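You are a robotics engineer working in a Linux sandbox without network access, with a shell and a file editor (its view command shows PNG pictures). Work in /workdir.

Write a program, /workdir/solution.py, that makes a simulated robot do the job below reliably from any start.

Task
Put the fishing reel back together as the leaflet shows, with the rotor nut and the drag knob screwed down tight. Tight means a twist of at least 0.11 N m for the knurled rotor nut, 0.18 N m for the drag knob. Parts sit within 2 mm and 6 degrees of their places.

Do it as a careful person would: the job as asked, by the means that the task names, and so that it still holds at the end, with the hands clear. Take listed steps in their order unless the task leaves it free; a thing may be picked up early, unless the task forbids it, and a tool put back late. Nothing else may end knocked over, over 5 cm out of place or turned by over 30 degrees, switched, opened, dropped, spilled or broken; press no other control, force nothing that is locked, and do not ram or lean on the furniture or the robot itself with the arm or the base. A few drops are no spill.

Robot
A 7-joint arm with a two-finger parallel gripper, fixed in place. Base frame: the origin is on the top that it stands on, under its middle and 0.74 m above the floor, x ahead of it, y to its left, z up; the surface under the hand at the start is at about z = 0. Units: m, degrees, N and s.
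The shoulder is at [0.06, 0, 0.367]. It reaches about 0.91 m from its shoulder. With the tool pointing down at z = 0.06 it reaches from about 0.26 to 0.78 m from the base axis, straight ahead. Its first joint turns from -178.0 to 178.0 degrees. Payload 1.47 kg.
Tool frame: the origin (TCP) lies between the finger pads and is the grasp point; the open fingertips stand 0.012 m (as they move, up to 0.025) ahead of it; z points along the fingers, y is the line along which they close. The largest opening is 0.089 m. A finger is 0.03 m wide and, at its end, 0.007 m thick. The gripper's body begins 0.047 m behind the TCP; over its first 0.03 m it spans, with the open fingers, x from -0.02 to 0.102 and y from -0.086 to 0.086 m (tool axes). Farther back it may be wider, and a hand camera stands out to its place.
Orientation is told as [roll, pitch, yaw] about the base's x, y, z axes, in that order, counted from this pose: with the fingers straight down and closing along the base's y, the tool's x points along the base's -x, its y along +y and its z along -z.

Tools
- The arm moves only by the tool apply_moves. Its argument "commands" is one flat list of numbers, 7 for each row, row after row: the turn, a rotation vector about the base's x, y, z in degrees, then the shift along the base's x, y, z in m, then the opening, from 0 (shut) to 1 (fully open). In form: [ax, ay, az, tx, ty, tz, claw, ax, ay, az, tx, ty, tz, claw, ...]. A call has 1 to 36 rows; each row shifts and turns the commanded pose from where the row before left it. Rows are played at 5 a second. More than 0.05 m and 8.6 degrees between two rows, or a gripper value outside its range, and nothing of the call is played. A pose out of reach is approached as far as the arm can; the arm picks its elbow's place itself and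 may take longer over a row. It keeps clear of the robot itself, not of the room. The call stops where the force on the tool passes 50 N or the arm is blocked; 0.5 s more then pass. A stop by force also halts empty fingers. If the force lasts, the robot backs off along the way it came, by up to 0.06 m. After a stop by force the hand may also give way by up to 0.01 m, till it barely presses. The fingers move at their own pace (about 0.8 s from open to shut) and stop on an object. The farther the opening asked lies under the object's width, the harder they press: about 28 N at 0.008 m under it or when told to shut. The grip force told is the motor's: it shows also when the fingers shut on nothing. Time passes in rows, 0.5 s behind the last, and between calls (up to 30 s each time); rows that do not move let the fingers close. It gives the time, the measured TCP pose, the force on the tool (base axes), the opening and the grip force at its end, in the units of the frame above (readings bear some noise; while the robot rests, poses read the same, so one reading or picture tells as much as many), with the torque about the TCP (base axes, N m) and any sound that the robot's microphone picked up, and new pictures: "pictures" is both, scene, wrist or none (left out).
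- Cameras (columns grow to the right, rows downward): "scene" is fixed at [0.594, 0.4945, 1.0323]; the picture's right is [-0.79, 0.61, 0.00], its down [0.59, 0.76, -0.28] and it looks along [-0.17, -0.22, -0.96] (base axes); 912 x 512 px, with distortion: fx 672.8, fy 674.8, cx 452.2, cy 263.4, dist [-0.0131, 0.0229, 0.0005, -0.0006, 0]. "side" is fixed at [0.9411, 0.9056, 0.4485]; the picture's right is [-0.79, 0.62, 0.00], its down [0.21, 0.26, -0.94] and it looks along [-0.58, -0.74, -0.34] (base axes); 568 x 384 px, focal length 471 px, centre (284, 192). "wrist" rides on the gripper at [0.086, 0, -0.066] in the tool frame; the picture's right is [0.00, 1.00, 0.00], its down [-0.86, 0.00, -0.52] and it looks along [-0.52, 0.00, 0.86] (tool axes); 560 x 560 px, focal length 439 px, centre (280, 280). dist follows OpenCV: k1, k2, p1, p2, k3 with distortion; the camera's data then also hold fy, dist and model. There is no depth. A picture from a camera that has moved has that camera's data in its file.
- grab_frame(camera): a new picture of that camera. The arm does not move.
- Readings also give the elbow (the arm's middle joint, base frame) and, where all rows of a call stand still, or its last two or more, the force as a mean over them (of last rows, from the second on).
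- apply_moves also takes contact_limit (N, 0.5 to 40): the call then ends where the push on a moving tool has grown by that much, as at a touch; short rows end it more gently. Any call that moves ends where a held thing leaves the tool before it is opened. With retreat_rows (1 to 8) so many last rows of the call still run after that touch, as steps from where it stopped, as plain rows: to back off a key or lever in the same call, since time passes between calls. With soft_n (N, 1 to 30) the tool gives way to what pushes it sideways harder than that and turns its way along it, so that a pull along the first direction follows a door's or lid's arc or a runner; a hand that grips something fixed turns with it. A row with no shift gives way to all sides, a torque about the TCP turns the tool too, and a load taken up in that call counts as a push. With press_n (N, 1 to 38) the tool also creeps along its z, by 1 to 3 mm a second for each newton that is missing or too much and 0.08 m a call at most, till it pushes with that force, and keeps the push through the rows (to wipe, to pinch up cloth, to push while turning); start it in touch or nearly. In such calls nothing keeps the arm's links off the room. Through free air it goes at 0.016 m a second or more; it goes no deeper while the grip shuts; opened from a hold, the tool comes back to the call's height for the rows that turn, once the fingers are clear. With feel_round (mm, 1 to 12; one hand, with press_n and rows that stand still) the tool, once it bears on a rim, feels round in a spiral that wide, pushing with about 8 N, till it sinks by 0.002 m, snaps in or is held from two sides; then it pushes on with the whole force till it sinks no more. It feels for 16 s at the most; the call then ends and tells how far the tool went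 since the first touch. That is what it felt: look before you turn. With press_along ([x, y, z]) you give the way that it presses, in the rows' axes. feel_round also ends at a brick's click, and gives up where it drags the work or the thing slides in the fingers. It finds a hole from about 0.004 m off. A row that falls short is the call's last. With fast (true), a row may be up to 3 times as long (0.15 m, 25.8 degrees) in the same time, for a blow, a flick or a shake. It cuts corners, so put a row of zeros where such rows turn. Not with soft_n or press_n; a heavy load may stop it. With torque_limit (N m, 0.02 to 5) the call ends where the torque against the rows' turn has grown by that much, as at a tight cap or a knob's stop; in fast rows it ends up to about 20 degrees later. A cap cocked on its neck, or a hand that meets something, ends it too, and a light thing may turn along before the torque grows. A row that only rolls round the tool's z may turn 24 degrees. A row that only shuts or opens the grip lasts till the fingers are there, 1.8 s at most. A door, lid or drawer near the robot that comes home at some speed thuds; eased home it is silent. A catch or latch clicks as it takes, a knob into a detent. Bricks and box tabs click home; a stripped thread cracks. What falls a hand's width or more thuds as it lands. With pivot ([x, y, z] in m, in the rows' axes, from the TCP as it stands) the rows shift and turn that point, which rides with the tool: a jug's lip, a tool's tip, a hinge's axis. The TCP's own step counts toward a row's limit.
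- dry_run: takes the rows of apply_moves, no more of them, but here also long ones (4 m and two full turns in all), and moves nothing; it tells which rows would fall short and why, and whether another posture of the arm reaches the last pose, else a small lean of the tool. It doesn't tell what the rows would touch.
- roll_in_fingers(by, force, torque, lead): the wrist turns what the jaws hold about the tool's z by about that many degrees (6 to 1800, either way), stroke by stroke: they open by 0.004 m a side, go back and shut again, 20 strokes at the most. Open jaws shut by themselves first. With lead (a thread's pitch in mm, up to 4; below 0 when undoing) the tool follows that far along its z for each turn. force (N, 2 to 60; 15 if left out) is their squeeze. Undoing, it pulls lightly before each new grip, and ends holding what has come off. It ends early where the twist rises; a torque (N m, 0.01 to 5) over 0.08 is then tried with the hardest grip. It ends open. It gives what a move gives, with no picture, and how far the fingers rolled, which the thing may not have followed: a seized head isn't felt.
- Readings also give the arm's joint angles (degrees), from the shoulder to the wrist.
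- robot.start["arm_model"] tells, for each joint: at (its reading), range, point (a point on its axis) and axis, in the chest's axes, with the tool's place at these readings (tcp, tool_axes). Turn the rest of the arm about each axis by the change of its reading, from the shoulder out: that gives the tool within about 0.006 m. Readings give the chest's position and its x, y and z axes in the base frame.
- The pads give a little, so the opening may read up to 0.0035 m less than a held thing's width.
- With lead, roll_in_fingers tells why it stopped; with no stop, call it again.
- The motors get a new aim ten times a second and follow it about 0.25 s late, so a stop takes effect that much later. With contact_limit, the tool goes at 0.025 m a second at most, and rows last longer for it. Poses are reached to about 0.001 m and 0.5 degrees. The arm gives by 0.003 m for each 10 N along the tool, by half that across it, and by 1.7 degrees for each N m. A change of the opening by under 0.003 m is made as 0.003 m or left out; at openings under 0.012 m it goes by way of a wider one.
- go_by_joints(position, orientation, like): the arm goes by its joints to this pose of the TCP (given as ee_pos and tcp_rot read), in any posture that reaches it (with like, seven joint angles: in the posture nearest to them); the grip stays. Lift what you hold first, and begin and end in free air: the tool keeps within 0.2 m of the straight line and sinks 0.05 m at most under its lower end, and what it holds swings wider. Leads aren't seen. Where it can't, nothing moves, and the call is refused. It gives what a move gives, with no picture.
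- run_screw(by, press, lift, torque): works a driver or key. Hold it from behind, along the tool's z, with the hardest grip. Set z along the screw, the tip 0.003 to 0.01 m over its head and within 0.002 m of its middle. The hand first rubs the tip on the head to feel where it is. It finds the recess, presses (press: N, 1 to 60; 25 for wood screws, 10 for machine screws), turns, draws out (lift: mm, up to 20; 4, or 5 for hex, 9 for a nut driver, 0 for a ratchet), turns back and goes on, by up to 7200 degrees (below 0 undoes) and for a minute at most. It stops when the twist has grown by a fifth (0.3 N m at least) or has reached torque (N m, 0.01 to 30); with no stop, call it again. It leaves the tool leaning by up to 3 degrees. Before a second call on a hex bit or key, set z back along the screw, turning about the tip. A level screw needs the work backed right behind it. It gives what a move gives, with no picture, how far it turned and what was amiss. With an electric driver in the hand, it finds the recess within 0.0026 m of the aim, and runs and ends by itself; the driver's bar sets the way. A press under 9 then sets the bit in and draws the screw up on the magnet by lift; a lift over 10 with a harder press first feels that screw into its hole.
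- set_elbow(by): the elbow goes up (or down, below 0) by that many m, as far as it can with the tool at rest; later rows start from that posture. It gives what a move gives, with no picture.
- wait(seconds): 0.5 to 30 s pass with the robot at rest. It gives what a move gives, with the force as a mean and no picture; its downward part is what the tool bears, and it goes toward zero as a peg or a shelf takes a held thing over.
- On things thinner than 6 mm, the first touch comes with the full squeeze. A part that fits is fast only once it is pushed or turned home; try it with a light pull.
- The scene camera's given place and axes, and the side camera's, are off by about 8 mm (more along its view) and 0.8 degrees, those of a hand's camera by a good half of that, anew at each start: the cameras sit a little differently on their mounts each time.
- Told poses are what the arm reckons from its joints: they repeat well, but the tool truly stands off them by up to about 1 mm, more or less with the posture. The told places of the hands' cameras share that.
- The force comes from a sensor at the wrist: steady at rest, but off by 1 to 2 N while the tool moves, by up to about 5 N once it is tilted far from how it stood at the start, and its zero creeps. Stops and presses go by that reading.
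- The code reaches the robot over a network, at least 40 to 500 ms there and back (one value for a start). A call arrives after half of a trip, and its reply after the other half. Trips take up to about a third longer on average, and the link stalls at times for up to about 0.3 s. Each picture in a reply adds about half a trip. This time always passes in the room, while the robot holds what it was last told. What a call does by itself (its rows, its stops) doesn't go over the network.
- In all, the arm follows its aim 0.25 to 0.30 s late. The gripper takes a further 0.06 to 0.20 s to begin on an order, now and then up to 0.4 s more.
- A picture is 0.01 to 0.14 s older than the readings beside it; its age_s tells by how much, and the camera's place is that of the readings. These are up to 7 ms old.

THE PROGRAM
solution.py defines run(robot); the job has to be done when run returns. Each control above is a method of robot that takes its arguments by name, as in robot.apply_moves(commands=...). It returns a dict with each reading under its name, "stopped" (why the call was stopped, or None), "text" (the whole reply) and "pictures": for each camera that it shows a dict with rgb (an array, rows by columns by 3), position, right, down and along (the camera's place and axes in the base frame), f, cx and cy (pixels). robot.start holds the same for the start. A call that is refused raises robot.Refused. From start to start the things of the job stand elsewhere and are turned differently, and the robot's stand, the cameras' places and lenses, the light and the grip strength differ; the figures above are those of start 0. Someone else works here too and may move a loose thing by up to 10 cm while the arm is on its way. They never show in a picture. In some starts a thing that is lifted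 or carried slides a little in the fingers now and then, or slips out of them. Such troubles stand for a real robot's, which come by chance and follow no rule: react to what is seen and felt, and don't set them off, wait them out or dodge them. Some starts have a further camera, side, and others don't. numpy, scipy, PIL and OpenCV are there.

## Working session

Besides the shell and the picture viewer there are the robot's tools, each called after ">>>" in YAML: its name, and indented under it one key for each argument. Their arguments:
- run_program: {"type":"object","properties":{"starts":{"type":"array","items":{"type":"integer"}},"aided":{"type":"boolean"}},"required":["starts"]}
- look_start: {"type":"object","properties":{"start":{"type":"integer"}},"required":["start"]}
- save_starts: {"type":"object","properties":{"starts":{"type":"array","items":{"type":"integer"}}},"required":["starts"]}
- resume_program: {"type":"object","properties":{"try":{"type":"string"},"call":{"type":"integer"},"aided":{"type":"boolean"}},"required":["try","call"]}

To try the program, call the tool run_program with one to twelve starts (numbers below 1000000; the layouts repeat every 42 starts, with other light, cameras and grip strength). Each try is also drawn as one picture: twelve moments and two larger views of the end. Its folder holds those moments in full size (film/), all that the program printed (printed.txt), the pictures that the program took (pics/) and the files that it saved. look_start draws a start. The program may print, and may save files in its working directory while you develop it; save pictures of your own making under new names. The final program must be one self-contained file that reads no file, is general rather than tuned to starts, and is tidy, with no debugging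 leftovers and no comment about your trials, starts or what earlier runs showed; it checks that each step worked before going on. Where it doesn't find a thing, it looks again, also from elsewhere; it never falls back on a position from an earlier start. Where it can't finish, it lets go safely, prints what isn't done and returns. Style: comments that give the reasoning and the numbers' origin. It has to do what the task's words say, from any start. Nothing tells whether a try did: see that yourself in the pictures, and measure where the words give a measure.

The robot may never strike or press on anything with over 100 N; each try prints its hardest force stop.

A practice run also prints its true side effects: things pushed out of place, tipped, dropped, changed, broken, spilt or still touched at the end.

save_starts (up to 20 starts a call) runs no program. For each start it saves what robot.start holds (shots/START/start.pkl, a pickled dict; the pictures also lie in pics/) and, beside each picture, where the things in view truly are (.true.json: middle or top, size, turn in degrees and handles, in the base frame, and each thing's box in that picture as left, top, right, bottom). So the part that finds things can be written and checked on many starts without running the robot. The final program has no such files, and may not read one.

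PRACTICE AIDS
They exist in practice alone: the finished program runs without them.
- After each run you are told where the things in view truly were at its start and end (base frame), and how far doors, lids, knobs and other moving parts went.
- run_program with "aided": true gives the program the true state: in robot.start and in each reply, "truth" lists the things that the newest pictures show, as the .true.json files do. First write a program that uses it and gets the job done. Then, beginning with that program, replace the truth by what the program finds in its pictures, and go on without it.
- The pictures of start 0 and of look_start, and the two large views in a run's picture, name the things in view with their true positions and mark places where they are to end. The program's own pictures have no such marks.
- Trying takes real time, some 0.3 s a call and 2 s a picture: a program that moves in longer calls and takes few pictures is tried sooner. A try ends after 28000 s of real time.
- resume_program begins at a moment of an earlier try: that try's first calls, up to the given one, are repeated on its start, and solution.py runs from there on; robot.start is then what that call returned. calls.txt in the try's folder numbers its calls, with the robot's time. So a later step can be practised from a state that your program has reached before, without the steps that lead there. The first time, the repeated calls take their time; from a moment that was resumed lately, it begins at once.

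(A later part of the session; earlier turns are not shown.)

```bash
cd /workdir && ls -la . src dev && wc -l src/*
```

```text
.:
total 112
drwxr-xr-x  8 agent agent  4096 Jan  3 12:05 .
drwxr-xr-x 22 root  root   4096 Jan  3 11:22 ..
drwxr-xr-x  2 agent agent  4096 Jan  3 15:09 dev
drwxr-xr-x  2 agent agent  4096 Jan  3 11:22 pics
drwxr-xr-x 58 agent agent  4096 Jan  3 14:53 runs
drwxr-xr-x 62 agent agent  4096 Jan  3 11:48 shots
-rw-r--r--  1 agent agent 73133 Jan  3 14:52 solution.py
drwxr-xr-x  2 agent agent  4096 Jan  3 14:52 src
drwxr-xr-x  3 agent agent  4096 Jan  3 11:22 start0

dev:
total 16940
drwxr-xr-x 2 agent agent    4096 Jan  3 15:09 .
drwxr-xr-x 8 agent agent    4096 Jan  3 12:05 ..
-rw-r--r-- 1 agent agent    6009 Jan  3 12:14 base.py
-rw-r--r-- 1 agent agent    2673 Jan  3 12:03 cal.py
-rw-r--r-- 1 agent agent    4174 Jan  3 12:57 cal14.pkl
-rw-r--r-- 1 agent agent    1900 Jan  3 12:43 col0.py
-rw-r--r-- 1 agent agent    3214 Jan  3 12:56 dims.py
-rw-r--r-- 1 agent agent    3416 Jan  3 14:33 drop.py
-rw-r--r-- 1 agent agent     807 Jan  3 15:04 dropdata.py
-rw-r--r-- 1 agent agent    1561 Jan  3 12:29 e1.py
-rw-r--r-- 1 agent agent     898 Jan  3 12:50 e2.py
-rw-r--r-- 1 agent agent     994 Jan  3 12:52 e3.py
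-rw-r--r-- 1 agent agent    3707 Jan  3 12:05 eng.py
-rw-r--r-- 1 agent agent    1475 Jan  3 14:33 hooks.py
-rw-r--r-- 1 agent agent    2467 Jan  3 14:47 lab1.py
-rw-r--r-- 1 agent agent    1029 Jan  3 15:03 landed.py
-rw-r--r-- 1 agent agent     187 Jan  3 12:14 last.sh
-rw-r--r-- 1 agent agent    3890 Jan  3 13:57 lib.py
-rw-r--r-- 1 agent agent     325 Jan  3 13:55 log.sh
-rw-r--r-- 1 agent agent 1226363 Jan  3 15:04 m.png
-rw-r--r-- 1 agent agent    1584 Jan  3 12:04 m1.py
-rw-r--r-- 1 agent agent 2549185 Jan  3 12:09 m2.png
-rw-r--r-- 1 agent agent     957 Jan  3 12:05 m2.py
-rw-r--r-- 1 agent agent    1886 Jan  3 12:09 m3.py
-rw-r--r-- 1 agent agent     818 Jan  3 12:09 m4.py
-rw-r--r-- 1 agent agent     170 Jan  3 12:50 mk.sh
-rw-r--r-- 1 agent agent     596 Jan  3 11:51 mont.py
-rw-r--r-- 1 agent agent     684 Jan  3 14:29 moved.py
-rw-r--r-- 1 agent agent    4142 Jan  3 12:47 reels.pkl
-rw-r--r-- 1 agent agent     387 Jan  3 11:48 sheet.py
-rw-r--r-- 1 agent agent 3341113 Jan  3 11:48 sheet0.png
-rw-r--r-- 1 agent agent 3295320 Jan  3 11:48 sheet12.png
-rw-r--r-- 1 agent agent 3350789 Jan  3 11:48 sheet24.png
-rw-r--r-- 1 agent agent 3400323 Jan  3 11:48 sheet36.png
-rw-r--r-- 1 agent agent     888 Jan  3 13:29 state.py
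-rw-r--r-- 1 agent agent     882 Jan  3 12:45 t1.py
-rw-r--r-- 1 agent agent     958 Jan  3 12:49 t2.py
-rw-r--r-- 1 agent agent    1340 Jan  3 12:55 t3.py
-rw-r--r-- 1 agent agent    1061 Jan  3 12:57 t4.py
-rw-r--r-- 1 agent agent     626 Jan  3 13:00 t5.py
-rw-r--r-- 1 agent agent    1405 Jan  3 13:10 t6.py
-rw-r--r-- 1 agent agent     685 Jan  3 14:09 t7.py
-rw-r--r-- 1 agent agent    1155 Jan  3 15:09 t8.py
-rw-r--r-- 1 agent agent     768 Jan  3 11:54 truth.py

src:
total 92
drwxr-xr-x 2 agent agent  4096 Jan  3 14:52 .
drwxr-xr-x 8 agent agent  4096 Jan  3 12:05 ..
-rw-r--r-- 1 agent agent 10173 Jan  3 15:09 10_geom.py
-rw-r--r-- 1 agent agent  6899 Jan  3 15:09 20_things.py
-rw-r--r-- 1 agent agent  9509 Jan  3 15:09 30_vision.py
-rw-r--r-- 1 agent agent  8068 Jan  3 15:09 35_edges.py
-rw-r--r-- 1 agent agent  9676 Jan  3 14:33 40_arm.py
-rw-r--r-- 1 agent agent  8026 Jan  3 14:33 50_plan.py
-rw-r--r-- 1 agent agent 20689 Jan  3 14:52 60_job.py
  258 src/10_geom.py
  120 src/20_things.py
  173 src/30_vision.py
  133 src/35_edges.py
  188 src/40_arm.py
  143 src/50_plan.py
  393 src/60_job.py
 1408 total
```

```bash
cd /workdir && cat src/00*.py src/10_geom.py src/20_things.py
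```

```text
import itertools

import cv2
import numpy as np
from scipy import ndimage
from scipy.spatial.transform import Rotation

MM = 1e-3
UP = np.array([0.0, 0.0, 1.0])
NOTHING = np.zeros((0, 3))


# ------------------------------------------------------------------ frames

def turn(rotvec):
    """Rotation matrix of a rotation vector in radians."""
    return cv2.Rodrigues(np.asarray(rotvec, float))[0]


def rotvec_of(R):
    return Rotation.from_matrix(R).as_rotvec()


def about_z(degrees):
    return turn(UP * np.radians(degrees))


def about_y(degrees):
    return turn([0.0, np.radians(degrees), 0.0])


def wrap(degrees):
    return (degrees + 180.0) % 360.0 - 180.0


def heading(v):
    return float(np.degrees(np.arctan2(v[1], v[0])))


def norm(v):
    return float(np.linalg.norm(v))


class Pose:
    """A frame: its origin p and its axes, the columns of R."""

    def __init__(self, p=(0.0, 0.0, 0.0), R=None):
        self.p = np.array(p, float)
        self.R = np.eye(3) if R is None else np.array(R, float)

    def __matmul__(self, other):
        return Pose(self.out(other.p), self.R @ other.R)

    def inverse(self):
        return Pose(-self.R.T @ self.p, self.R.T)

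    def out(self, local):
        return np.asarray(local) @ self.R.T + self.p

    def into(self, points):
        return (np.asarray(points) - self.p) @ self.R

    def shifted(self, by):
        return Pose(self.p + by, self.R)

    def turned(self, R, about):
        """This frame turned by R about one of its own points."""
        pivot = self.out(about)
        return Pose(pivot + R @ (self.p - pivot), R @ self.R)

    def raised(self, by):
        return self.shifted(UP * by)

    def at_height(self, z):
        return self.raised(z - self.p[2])

    @property
    def yaw(self):
        return heading(self.R[:, 0])

    @property
    def tilt(self):
        """Angle between the frame's z and the vertical, in degrees."""
        return float(np.degrees(np.arccos(np.clip(self.R[2, 2], -1.0, 1.0))))


def upright(p, yaw=0.0):
    return Pose(p, about_z(yaw))


# ------------------------------------------------------------------ solids
# Things are modelled as a few tubes and blocks, given in mm in the thing's
# own frame. One model serves three ends: which colour a ray meets, where the
# edges lie in a picture, and how far the hand stays away.

def slab(origin, way, low, high):
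    """Stretch (t0, t1) of the rays origin + t * way between two parallel planes."""
    way = np.where(np.abs(way) < 1e-9, 1e-9, way)
    a, b = (low - origin) / way, (high - origin) / way
    return np.minimum(a, b), np.maximum(a, b)


class Tube:
    """An upright cylinder, perhaps bored. sharp names its usable edges:
    t(op rim), b(ottom rim), h(ole's mouth), u(nderside's mouth), s(ides against the background)."""

    def __init__(self, diameter, z0, z1, colour, sharp='', bore=0.0, at=(0.0, 0.0)):
        self.r, self.bore = diameter * MM / 2, bore * MM / 2
        self.z0, self.z1 = z0 * MM, z1 * MM
        self.at = np.array(at, float) * MM
        self.colour, self.sharp = colour, sharp

    def within(self, eye, ways, radius):
        o, d = eye[:2] - self.at, ways[:, :2]
        a, b = (d * d).sum(1) + 1e-12, d @ o
        square = b * b - a * (o @ o - radius ** 2)
        root = np.sqrt(np.maximum(square, 0.0))
        return np.where(square > 0, (-b - root) / a, np.inf), np.where(square > 0, (-b + root) / a, -np.inf)

    def hit(self, eye, ways):
        """Where each ray first meets the solid (inf where it misses)."""
        t0, t1 = self.within(eye, ways, self.r)
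        z0, z1 = slab(eye[2], ways[:, 2], self.z0, self.z1)
        t0, t1 = np.maximum(t0, z0), np.minimum(t1, z1)
        if self.bore:
            h0, h1 = self.within(eye, ways, self.bore)
            t0 = np.where((t0 >= h0) & (t0 < h1), h1, t0)
        return np.where((t0 < t1) & (t0 > 0), t0, np.inf)

    def edges(self, eye):
        """Points on the usable edges and the edges' directions there."""
        points, ways = [NOTHING], [NOTHING]
        for key, radius, z in zip('tbhu', (self.r, self.r, self.bore, self.bore), (self.z1, self.z0) * 2):
            if key in self.sharp:
                a = np.linspace(0, 2 * np.pi, int(np.clip(4 * radius / MM, 20, 64)), endpoint=False)
                points.append(np.c_[self.at + radius * np.c_[np.cos(a), np.sin(a)], np.full(len(a), z)])
                ways.append(np.c_[-np.sin(a), np.cos(a), 0 * a])
        if 's' in self.sharp:
            o = eye[:2] - self.at
            half = np.arccos(min(1.0, self.r / max(norm(o), 1e-9)))
            z = self.z0 + (self.z1 - self.z0) * np.linspace(0.15, 0.85, 10)
            for a in np.arctan2(o[1], o[0]) + np.array([-half, half]):
                points.append(np.c_[np.tile(self.at + self.r * np.array([np.cos(a), np.sin(a)]), (len(z), 1)), z])
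                ways.append(np.tile(UP, (len(z), 1)))
        return np.vstack(points), np.vstack(ways)

    def corners(self):
        a = np.radians(np.arange(0, 360, 15))
        return np.array([(*xy, z) for xy in self.at + self.r * np.c_[np.cos(a), np.sin(a)] for z in (self.z0, self.z1)])

    def distance(self, points):
        out = np.linalg.norm(points[:, :2] - self.at, axis=1) - self.r
        over = np.maximum(self.z0 - points[:, 2], points[:, 2] - self.z1)
        return np.hypot(np.maximum(out, 0), np.maximum(over, 0)) + np.minimum(np.maximum(out, over), 0)


class Block:
    """A box along the axes of frame. sharp: t(op edges), b(ottom edges), s(ide edges)."""

    def __init__(self, x, y, z, colour, sharp='', frame=Pose()):
        self.low, self.high = np.sort(np.array([x, y, z], float).T * MM, axis=0)
        self.colour, self.sharp, self.frame = colour, sharp, frame

    def hit(self, eye, ways):
        t0, t1 = slab(self.frame.into(eye), ways @ self.frame.R, self.low, self.high)
        t0, t1 = t0.max(1), t1.min(1)
        return np.where((t0 < t1) & (t0 > 0), t0, np.inf)

    def edges(self, eye):
        (x0, y0, z0), (x1, y1, z1) = self.low, self.high
        ring = [(x0, y0), (x1, y0), (x1, y1), (x0, y1), (x0, y0)]
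        lines = [((*a, z), (*b, z)) for key, z in (('t', z1), ('b', z0)) if key in self.sharp
                 for a, b in zip(ring, ring[1:])]
        lines += [((*a, z0), (*a, z1)) for a in ring[:4] if 's' in self.sharp]
        points, ways = [NOTHING], [NOTHING]
        for a, b in np.array(lines):
            part = np.linspace(0.1, 0.9, int(np.clip(norm(b - a) / (4 * MM), 4, 24)))[:, None]
            points.append(a + part * (b - a))
            ways.append(np.tile((b - a) / norm(b - a), (len(part), 1)))
        return self.frame.out(np.vstack(points)), np.vstack(ways) @ self.frame.R.T

    def corners(self):
        return self.frame.out(list(itertools.product(*zip(self.low, self.high))))

    def distance(self, points):
        points = self.frame.into(points)
        out = np.maximum(self.low - points, points - self.high)
        return np.linalg.norm(np.maximum(out, 0), axis=1) + np.minimum(out.max(1), 0)


class Rod:
    """A thin stick with round ends from a to b, or a ball. It has no usable edges."""

    def __init__(self, a, b, diameter, colour):
        self.a, self.span = np.array(a, float) * MM, np.subtract(b, a) * MM
        self.r, self.colour = diameter * MM / 2, colour

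    def hit(self, eye, ways):
        to_a = self.a - eye
        start, span = to_a - ways * (ways @ to_a)[:, None], self.span - ways * (ways @ self.span)[:, None]
        part = np.clip(-(start * span).sum(1) / ((span * span).sum(1) + 1e-12), 0, 1)[:, None]
        depth = self.r ** 2 - ((start + part * span) ** 2).sum(1)
        t = ((to_a + part * self.span) * ways).sum(1) - np.sqrt(np.maximum(depth, 0))
        return np.where((depth > 0) & (t > 0), t, np.inf)

    def edges(self, eye):
        return NOTHING, NOTHING

    def corners(self):
        return np.array([end + way * self.r for end in (self.a, self.a + self.span) for way in (*np.eye(3), *-np.eye(3))])

    def distance(self, points):
        part = np.clip((points - self.a) @ self.span / (self.span @ self.span + 1e-12), 0, 1)
        return np.linalg.norm(points - self.a - part[:, None] * self.span, axis=1) - self.r


class Model:
    """A thing's solids, the colour that gives it away, a ball round it (its middle's
    height and its radius, mm) and the turn after which it looks the same (0: round)."""

    def __init__(self, name, colour, middle, radius, period, solids):
        self.name, self.colour, self.period, self.solids = name, colour, period, solids
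        self.middle, self.radius = np.array(middle, float) * MM, radius * MM
        self.corners = np.vstack([solid.corners() for solid in solids])

    def period_at(self, pose):
        """The turn about the vertical after which it looks the same, lying like this."""
        return self.period if abs(pose.R[2, 2]) > 0.999 else 360


def first_hit(things, eye, ways):
    """How far each unit ray goes to the nearest of things, a list of (model, pose), and the colour there."""
    nearest, colour = np.full(len(ways), np.inf), np.full(len(ways), '', 'U5')
    for model, pose in things:
        to_middle = pose.out(model.middle) - eye
        if not (np.linalg.norm(np.cross(ways, to_middle), axis=1) < model.radius).any():
            continue
        local_eye, local_ways = pose.into(eye), ways @ pose.R
        for solid in model.solids:
            t = solid.hit(local_eye, local_ways)
            colour[t < nearest] = solid.colour
            nearest = np.minimum(nearest, t)
    return nearest, colour


def gaps(things, centres, radii=0.0):
    """How far each of some balls is from things, up to 0.03 m; centres may have any shape."""
    least = np.full(np.shape(centres)[:-1], 0.03) + radii
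    for model, pose in things:
        local = pose.into(centres)
        near = np.linalg.norm(local - model.middle, axis=-1) < model.radius + least
        if near.any():
            least[near] = np.minimum(least[near], np.min([s.distance(local[near]) for s in model.solids], axis=0))
    return least - radii


def gap(things, centres, radii=0.0):
    return gaps(things, centres, radii).min()


# ------------------------------------------------------------------ the things
# Sizes are measured from close pictures. A part's origin is the middle of its
# underside. The reel's is the foot of its shaft, with x pointing away from the
# rod stub; the rotor's x points to its bail, so that, as the leaflet's view
# from above shows, its place has the reel's own heading.

REEL = Model('reel', 'blue', (-35, -10, 60), 135, 360, [
    Block((-111.2, 40.7), (-54.7, 54.7), (0, 7.3), 'plate', 'tb'),
    Block((-26, 26), (-15, 15), (34, 86), 'blue'),                # gear case
    Block((-76, -24), (-4.5, 4.5), (60, 74), 'blue'),             # leg
    Block((-76, -69), (-6.5, 6.5), (36, 98), 'blue'),             # foot
    Tube(41.9, 84, 91.7, 'blue', 't'),                            # neck, the rotor's seat
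    Tube(10, 91.7, 116, 'gold', 's'),                             # threaded sleeve
    Tube(6, 116, 152.5, '', 's'),                                 # shaft
    Tube(3.4, 152.5, 154.2, '', 't'),                             # the flat of its chamfered tip
    Tube(25, 7.3, 30, 'wood', at=(-87.8, 0)),                     # rod stub
    Tube(25, 30, 126, 'black', at=(-87.8, 0)),
    Rod((0, -17, 58), (0, -33, 58), 12, 'black'),                 # crank
    Rod((0, -33, 58), (40, -46, 34), 6, ''),
    Rod((40, -64, 34), (40, -68, 34), 27, 'black')])

BAIL = [(38 * np.cos(a), 37 * np.sin(a), 37.5) for a in np.radians(np.linspace(-80, 70, 7))]
ROTOR = Model('rotor', 'blue', (0, 0, 21), 49, 360, [
    Tube(48, 0, 12, 'blue', 'tbhu', bore=10.5),
    Block((-7.5, 7.5), (33.4, 40.3), (0, 42), 'blue', 'ts'),
    Block((-7.5, 7.5), (-40.3, -33.4), (0, 42), 'blue', 'ts'),
    Block((-7.5, 7.5), (22, 33.4), (0, 7), 'blue'),
    Block((-7.5, 7.5), (-33.4, -22), (0, 7), 'blue'),
    Rod((10, 37, 37), (12, 37, 37), 8.5, 'gold')]                 # line roller
    + [Rod(a, b, 3, '') for a, b in zip(BAIL, BAIL[1:])])

NUT = Model('rotor nut', 'gold', (0, 0, 5.5), 12.5, 0, [Tube(20.7, 0, 11, 'gold', 'tbhus', bore=10.3)])
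GEAR = Model('click gear', 'white', (0, 0, 4), 12.5, 0, [Tube(21.4, 0, 8, 'white', 'tbhu', bore=6.4)])
SPOOL = Model('spool', 'gold', (0, 0, 22.5), 38, 0, [
    Tube(58, 0, 24, 'gold', 'bus', bore=53),                      # the hollow skirt
    Tube(53, 23, 24, 'gold', 'u', bore=6.8),
    Tube(52, 24, 42.5, '', bore=29.3),                            # the line, as green as the bench
    Tube(29.3, 24, 33.7, 'gold', 'h', bore=6.8),                  # floor of the recess
    Tube(30, 33.7, 42.5, 'gold', bore=29.2),
    Tube(57, 42.5, 45, 'gold', 'th', bore=29.3)])
FIBRE = Model('fibre washer', 'red', (0, 0, 1.5), 13, 0, [Tube(25, 0, 3, 'red', 'tbh', bore=7)])
STEEL = Model('steel washer', 'steel', (0, 0, 1.5), 13, 0, [Tube(25, 0, 3, 'steel', 'tbh', bore=7)])
KNOB = Model('drag knob', 'black', (0, 0, 11), 24, 180, [
    Tube(24, 0, 7, 'black', 'bu', bore=6),
    Tube(41.7, 7, 10.5, 'black', 'tb'),
    Block((-17.5, 17.5), (-4.8, 4.8), (10.5, 22), 'black', 'ts')])

# The washers lie on the two ribs of a loose wooden rest.
REST = Model('washer rest', 'wood', (0, 0, 9), 52, 180, [
    Block((-45, 45), (-22, 22), (0, 10), 'wood', 'tbs'),
    Block((20, 32), (-20, 20), (10, 18), ''),
    Block((-32, -20), (-20, 20), (10, 18), '')])
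RIBS = [Pose((x * MM, 0, 18 * MM)) for x in (26, -26)]

# The leaflet leans back from its lower edge (the origin) and faces along x. It is
# 420 mm wide; the model adds what its place may be off by.
LEAFLET = Model('leaflet', 'white', (-95, 0, 132), 270, 360, [
    Block((-325, 0), (-218, 218), (-3, 0), 'white', frame=Pose((0, 0, 2 * MM), about_y(54)))])

# The bench, and the block that the arm stands on, with its foot and its pole.
BENCH = Model('bench', 'green', (0, 0, 0), 5000, 0, [Block((-3000, 3000), (-3000, 3000), (-100, 0), 'green')])
STAND = Model('stand', 'black', (0, 0, 100), 700, 0, [
    Block((-165, 140), (-140, 220), (66, 104), 'black'), Tube(240, 0, 66, ''), Tube(70, 104, 700, '', at=(-110, 170))])


# Besides upright, a fallen part can lie on these faces of its hull: (tilt, heading of the
# side that is down). A washer may lean on something. TWO_SIDED parts go on either way up.
LYING = {ROTOR: [(180, 0), (119, 180), (68, 0), (92, 160), (92, -160), (125, 45), (125, -45), (90, 90), (90, -90)],
         NUT: [(90, 0)], GEAR: [(90, 0)], SPOOL: [(90, 0), (180, 0)], FIBRE: [(22, 0)], STEEL: [(22, 0)],
         KNOB: [(144, 90), (180, 0), (100, 0)]}
TWO_SIDED = (NUT, GEAR, FIBRE, STEEL)
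# The flat tops that it can lie on: bench, plate, washer rest, its ribs, mounted rotor, mounted spool.
LEVELS = np.array([0, 7.3, 10, 18, 104, 146.3]) * MM


class Grip:
    """A way to hold a part (mm). It is width across at the height level; the fingertips go past
    there by one of bites, best first, from slack farther apart a side. The fingers close along
    the part's y, turned by one of yaws (None: any)."""

    def __init__(self, width, level, bites, slack=5, yaws=None):
        self.width, self.level, self.slack, self.yaws = width * MM, level * MM, slack * MM, yaws
        self.bites = np.array(bites) * MM


# The best grip comes first. The fingertips are chamfered by about 1.5 mm, so even
# the least bite leaves 3.5 mm of the part's side between the pads.
GRIPS = {
    ROTOR: [Grip(81.5, 32, (10, 5), 3.7, (0, 180)),                     # over both arms
            Grip(81.5, 14, (10, 5), 3.7, (0, 180)),
            Grip(48, 6, (6, 3), 5, (70, 90, 110, 250, 270, 290))],      # by the disc
    NUT: [Grip(20.5, 6.5, (4.5, 2, 0))],
    GEAR: [Grip(21, 4.75, (3.1, 1.7, 0.3))],
    SPOOL: [Grip(58, 32, (13,)), Grip(58, 16, (12, 6))],
    FIBRE: [Grip(25, 1.5, (4.5, 3.2, 2))],
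    STEEL: [Grip(25, 1.5, (4.5, 3.2, 2))],
    KNOB: [Grip(41.3, 8.75, (6.7, 4.5, 2.3)),                           # by the rim
           Grip(10, 17.5, (5, 2), 8, (0, 180)),                         # by the bar
           Grip(24, 3.5, (3, 1))]}                                      # by the boss
TWIST_GRIPS = {NUT: GRIPS[NUT][0], KNOB: GRIPS[KNOB][1]}


class Seat:
    """Heights of a part's underside on the shaft (mm): where it ends, where it comes to lie
    when it is put on, and under which it slides down there by itself."""

    def __init__(self, home, landing, engaged):
        self.home, self.landing, self.engaged = home * MM, landing * MM, engaged * MM


# In the order of the leaflet's steps 2 to 8.
SEATS = {ROTOR: Seat(92, 92, 100), NUT: Seat(104, 110, 114.5), GEAR: Seat(116.5, 116.5, 140),
         SPOOL: Seat(101.3, 101.3, 122), FIBRE: Seat(134.5, 134.5, 152.5), STEEL: Seat(137.5, 137.5, 152.5),
         KNOB: Seat(140.5, 145, 150.5)}
TIGHT = {NUT: 0.11, KNOB: 0.18}     # N m, as the task asks
TIP = 0.1545                        # height of the shaft's end
PITCH = {NUT: 1 * MM, KNOB: 0.8 * MM}
LET_GO = 3.5 * MM                   # how far each finger goes back to let gocat: 'src/00*.py': No such file or directory
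```

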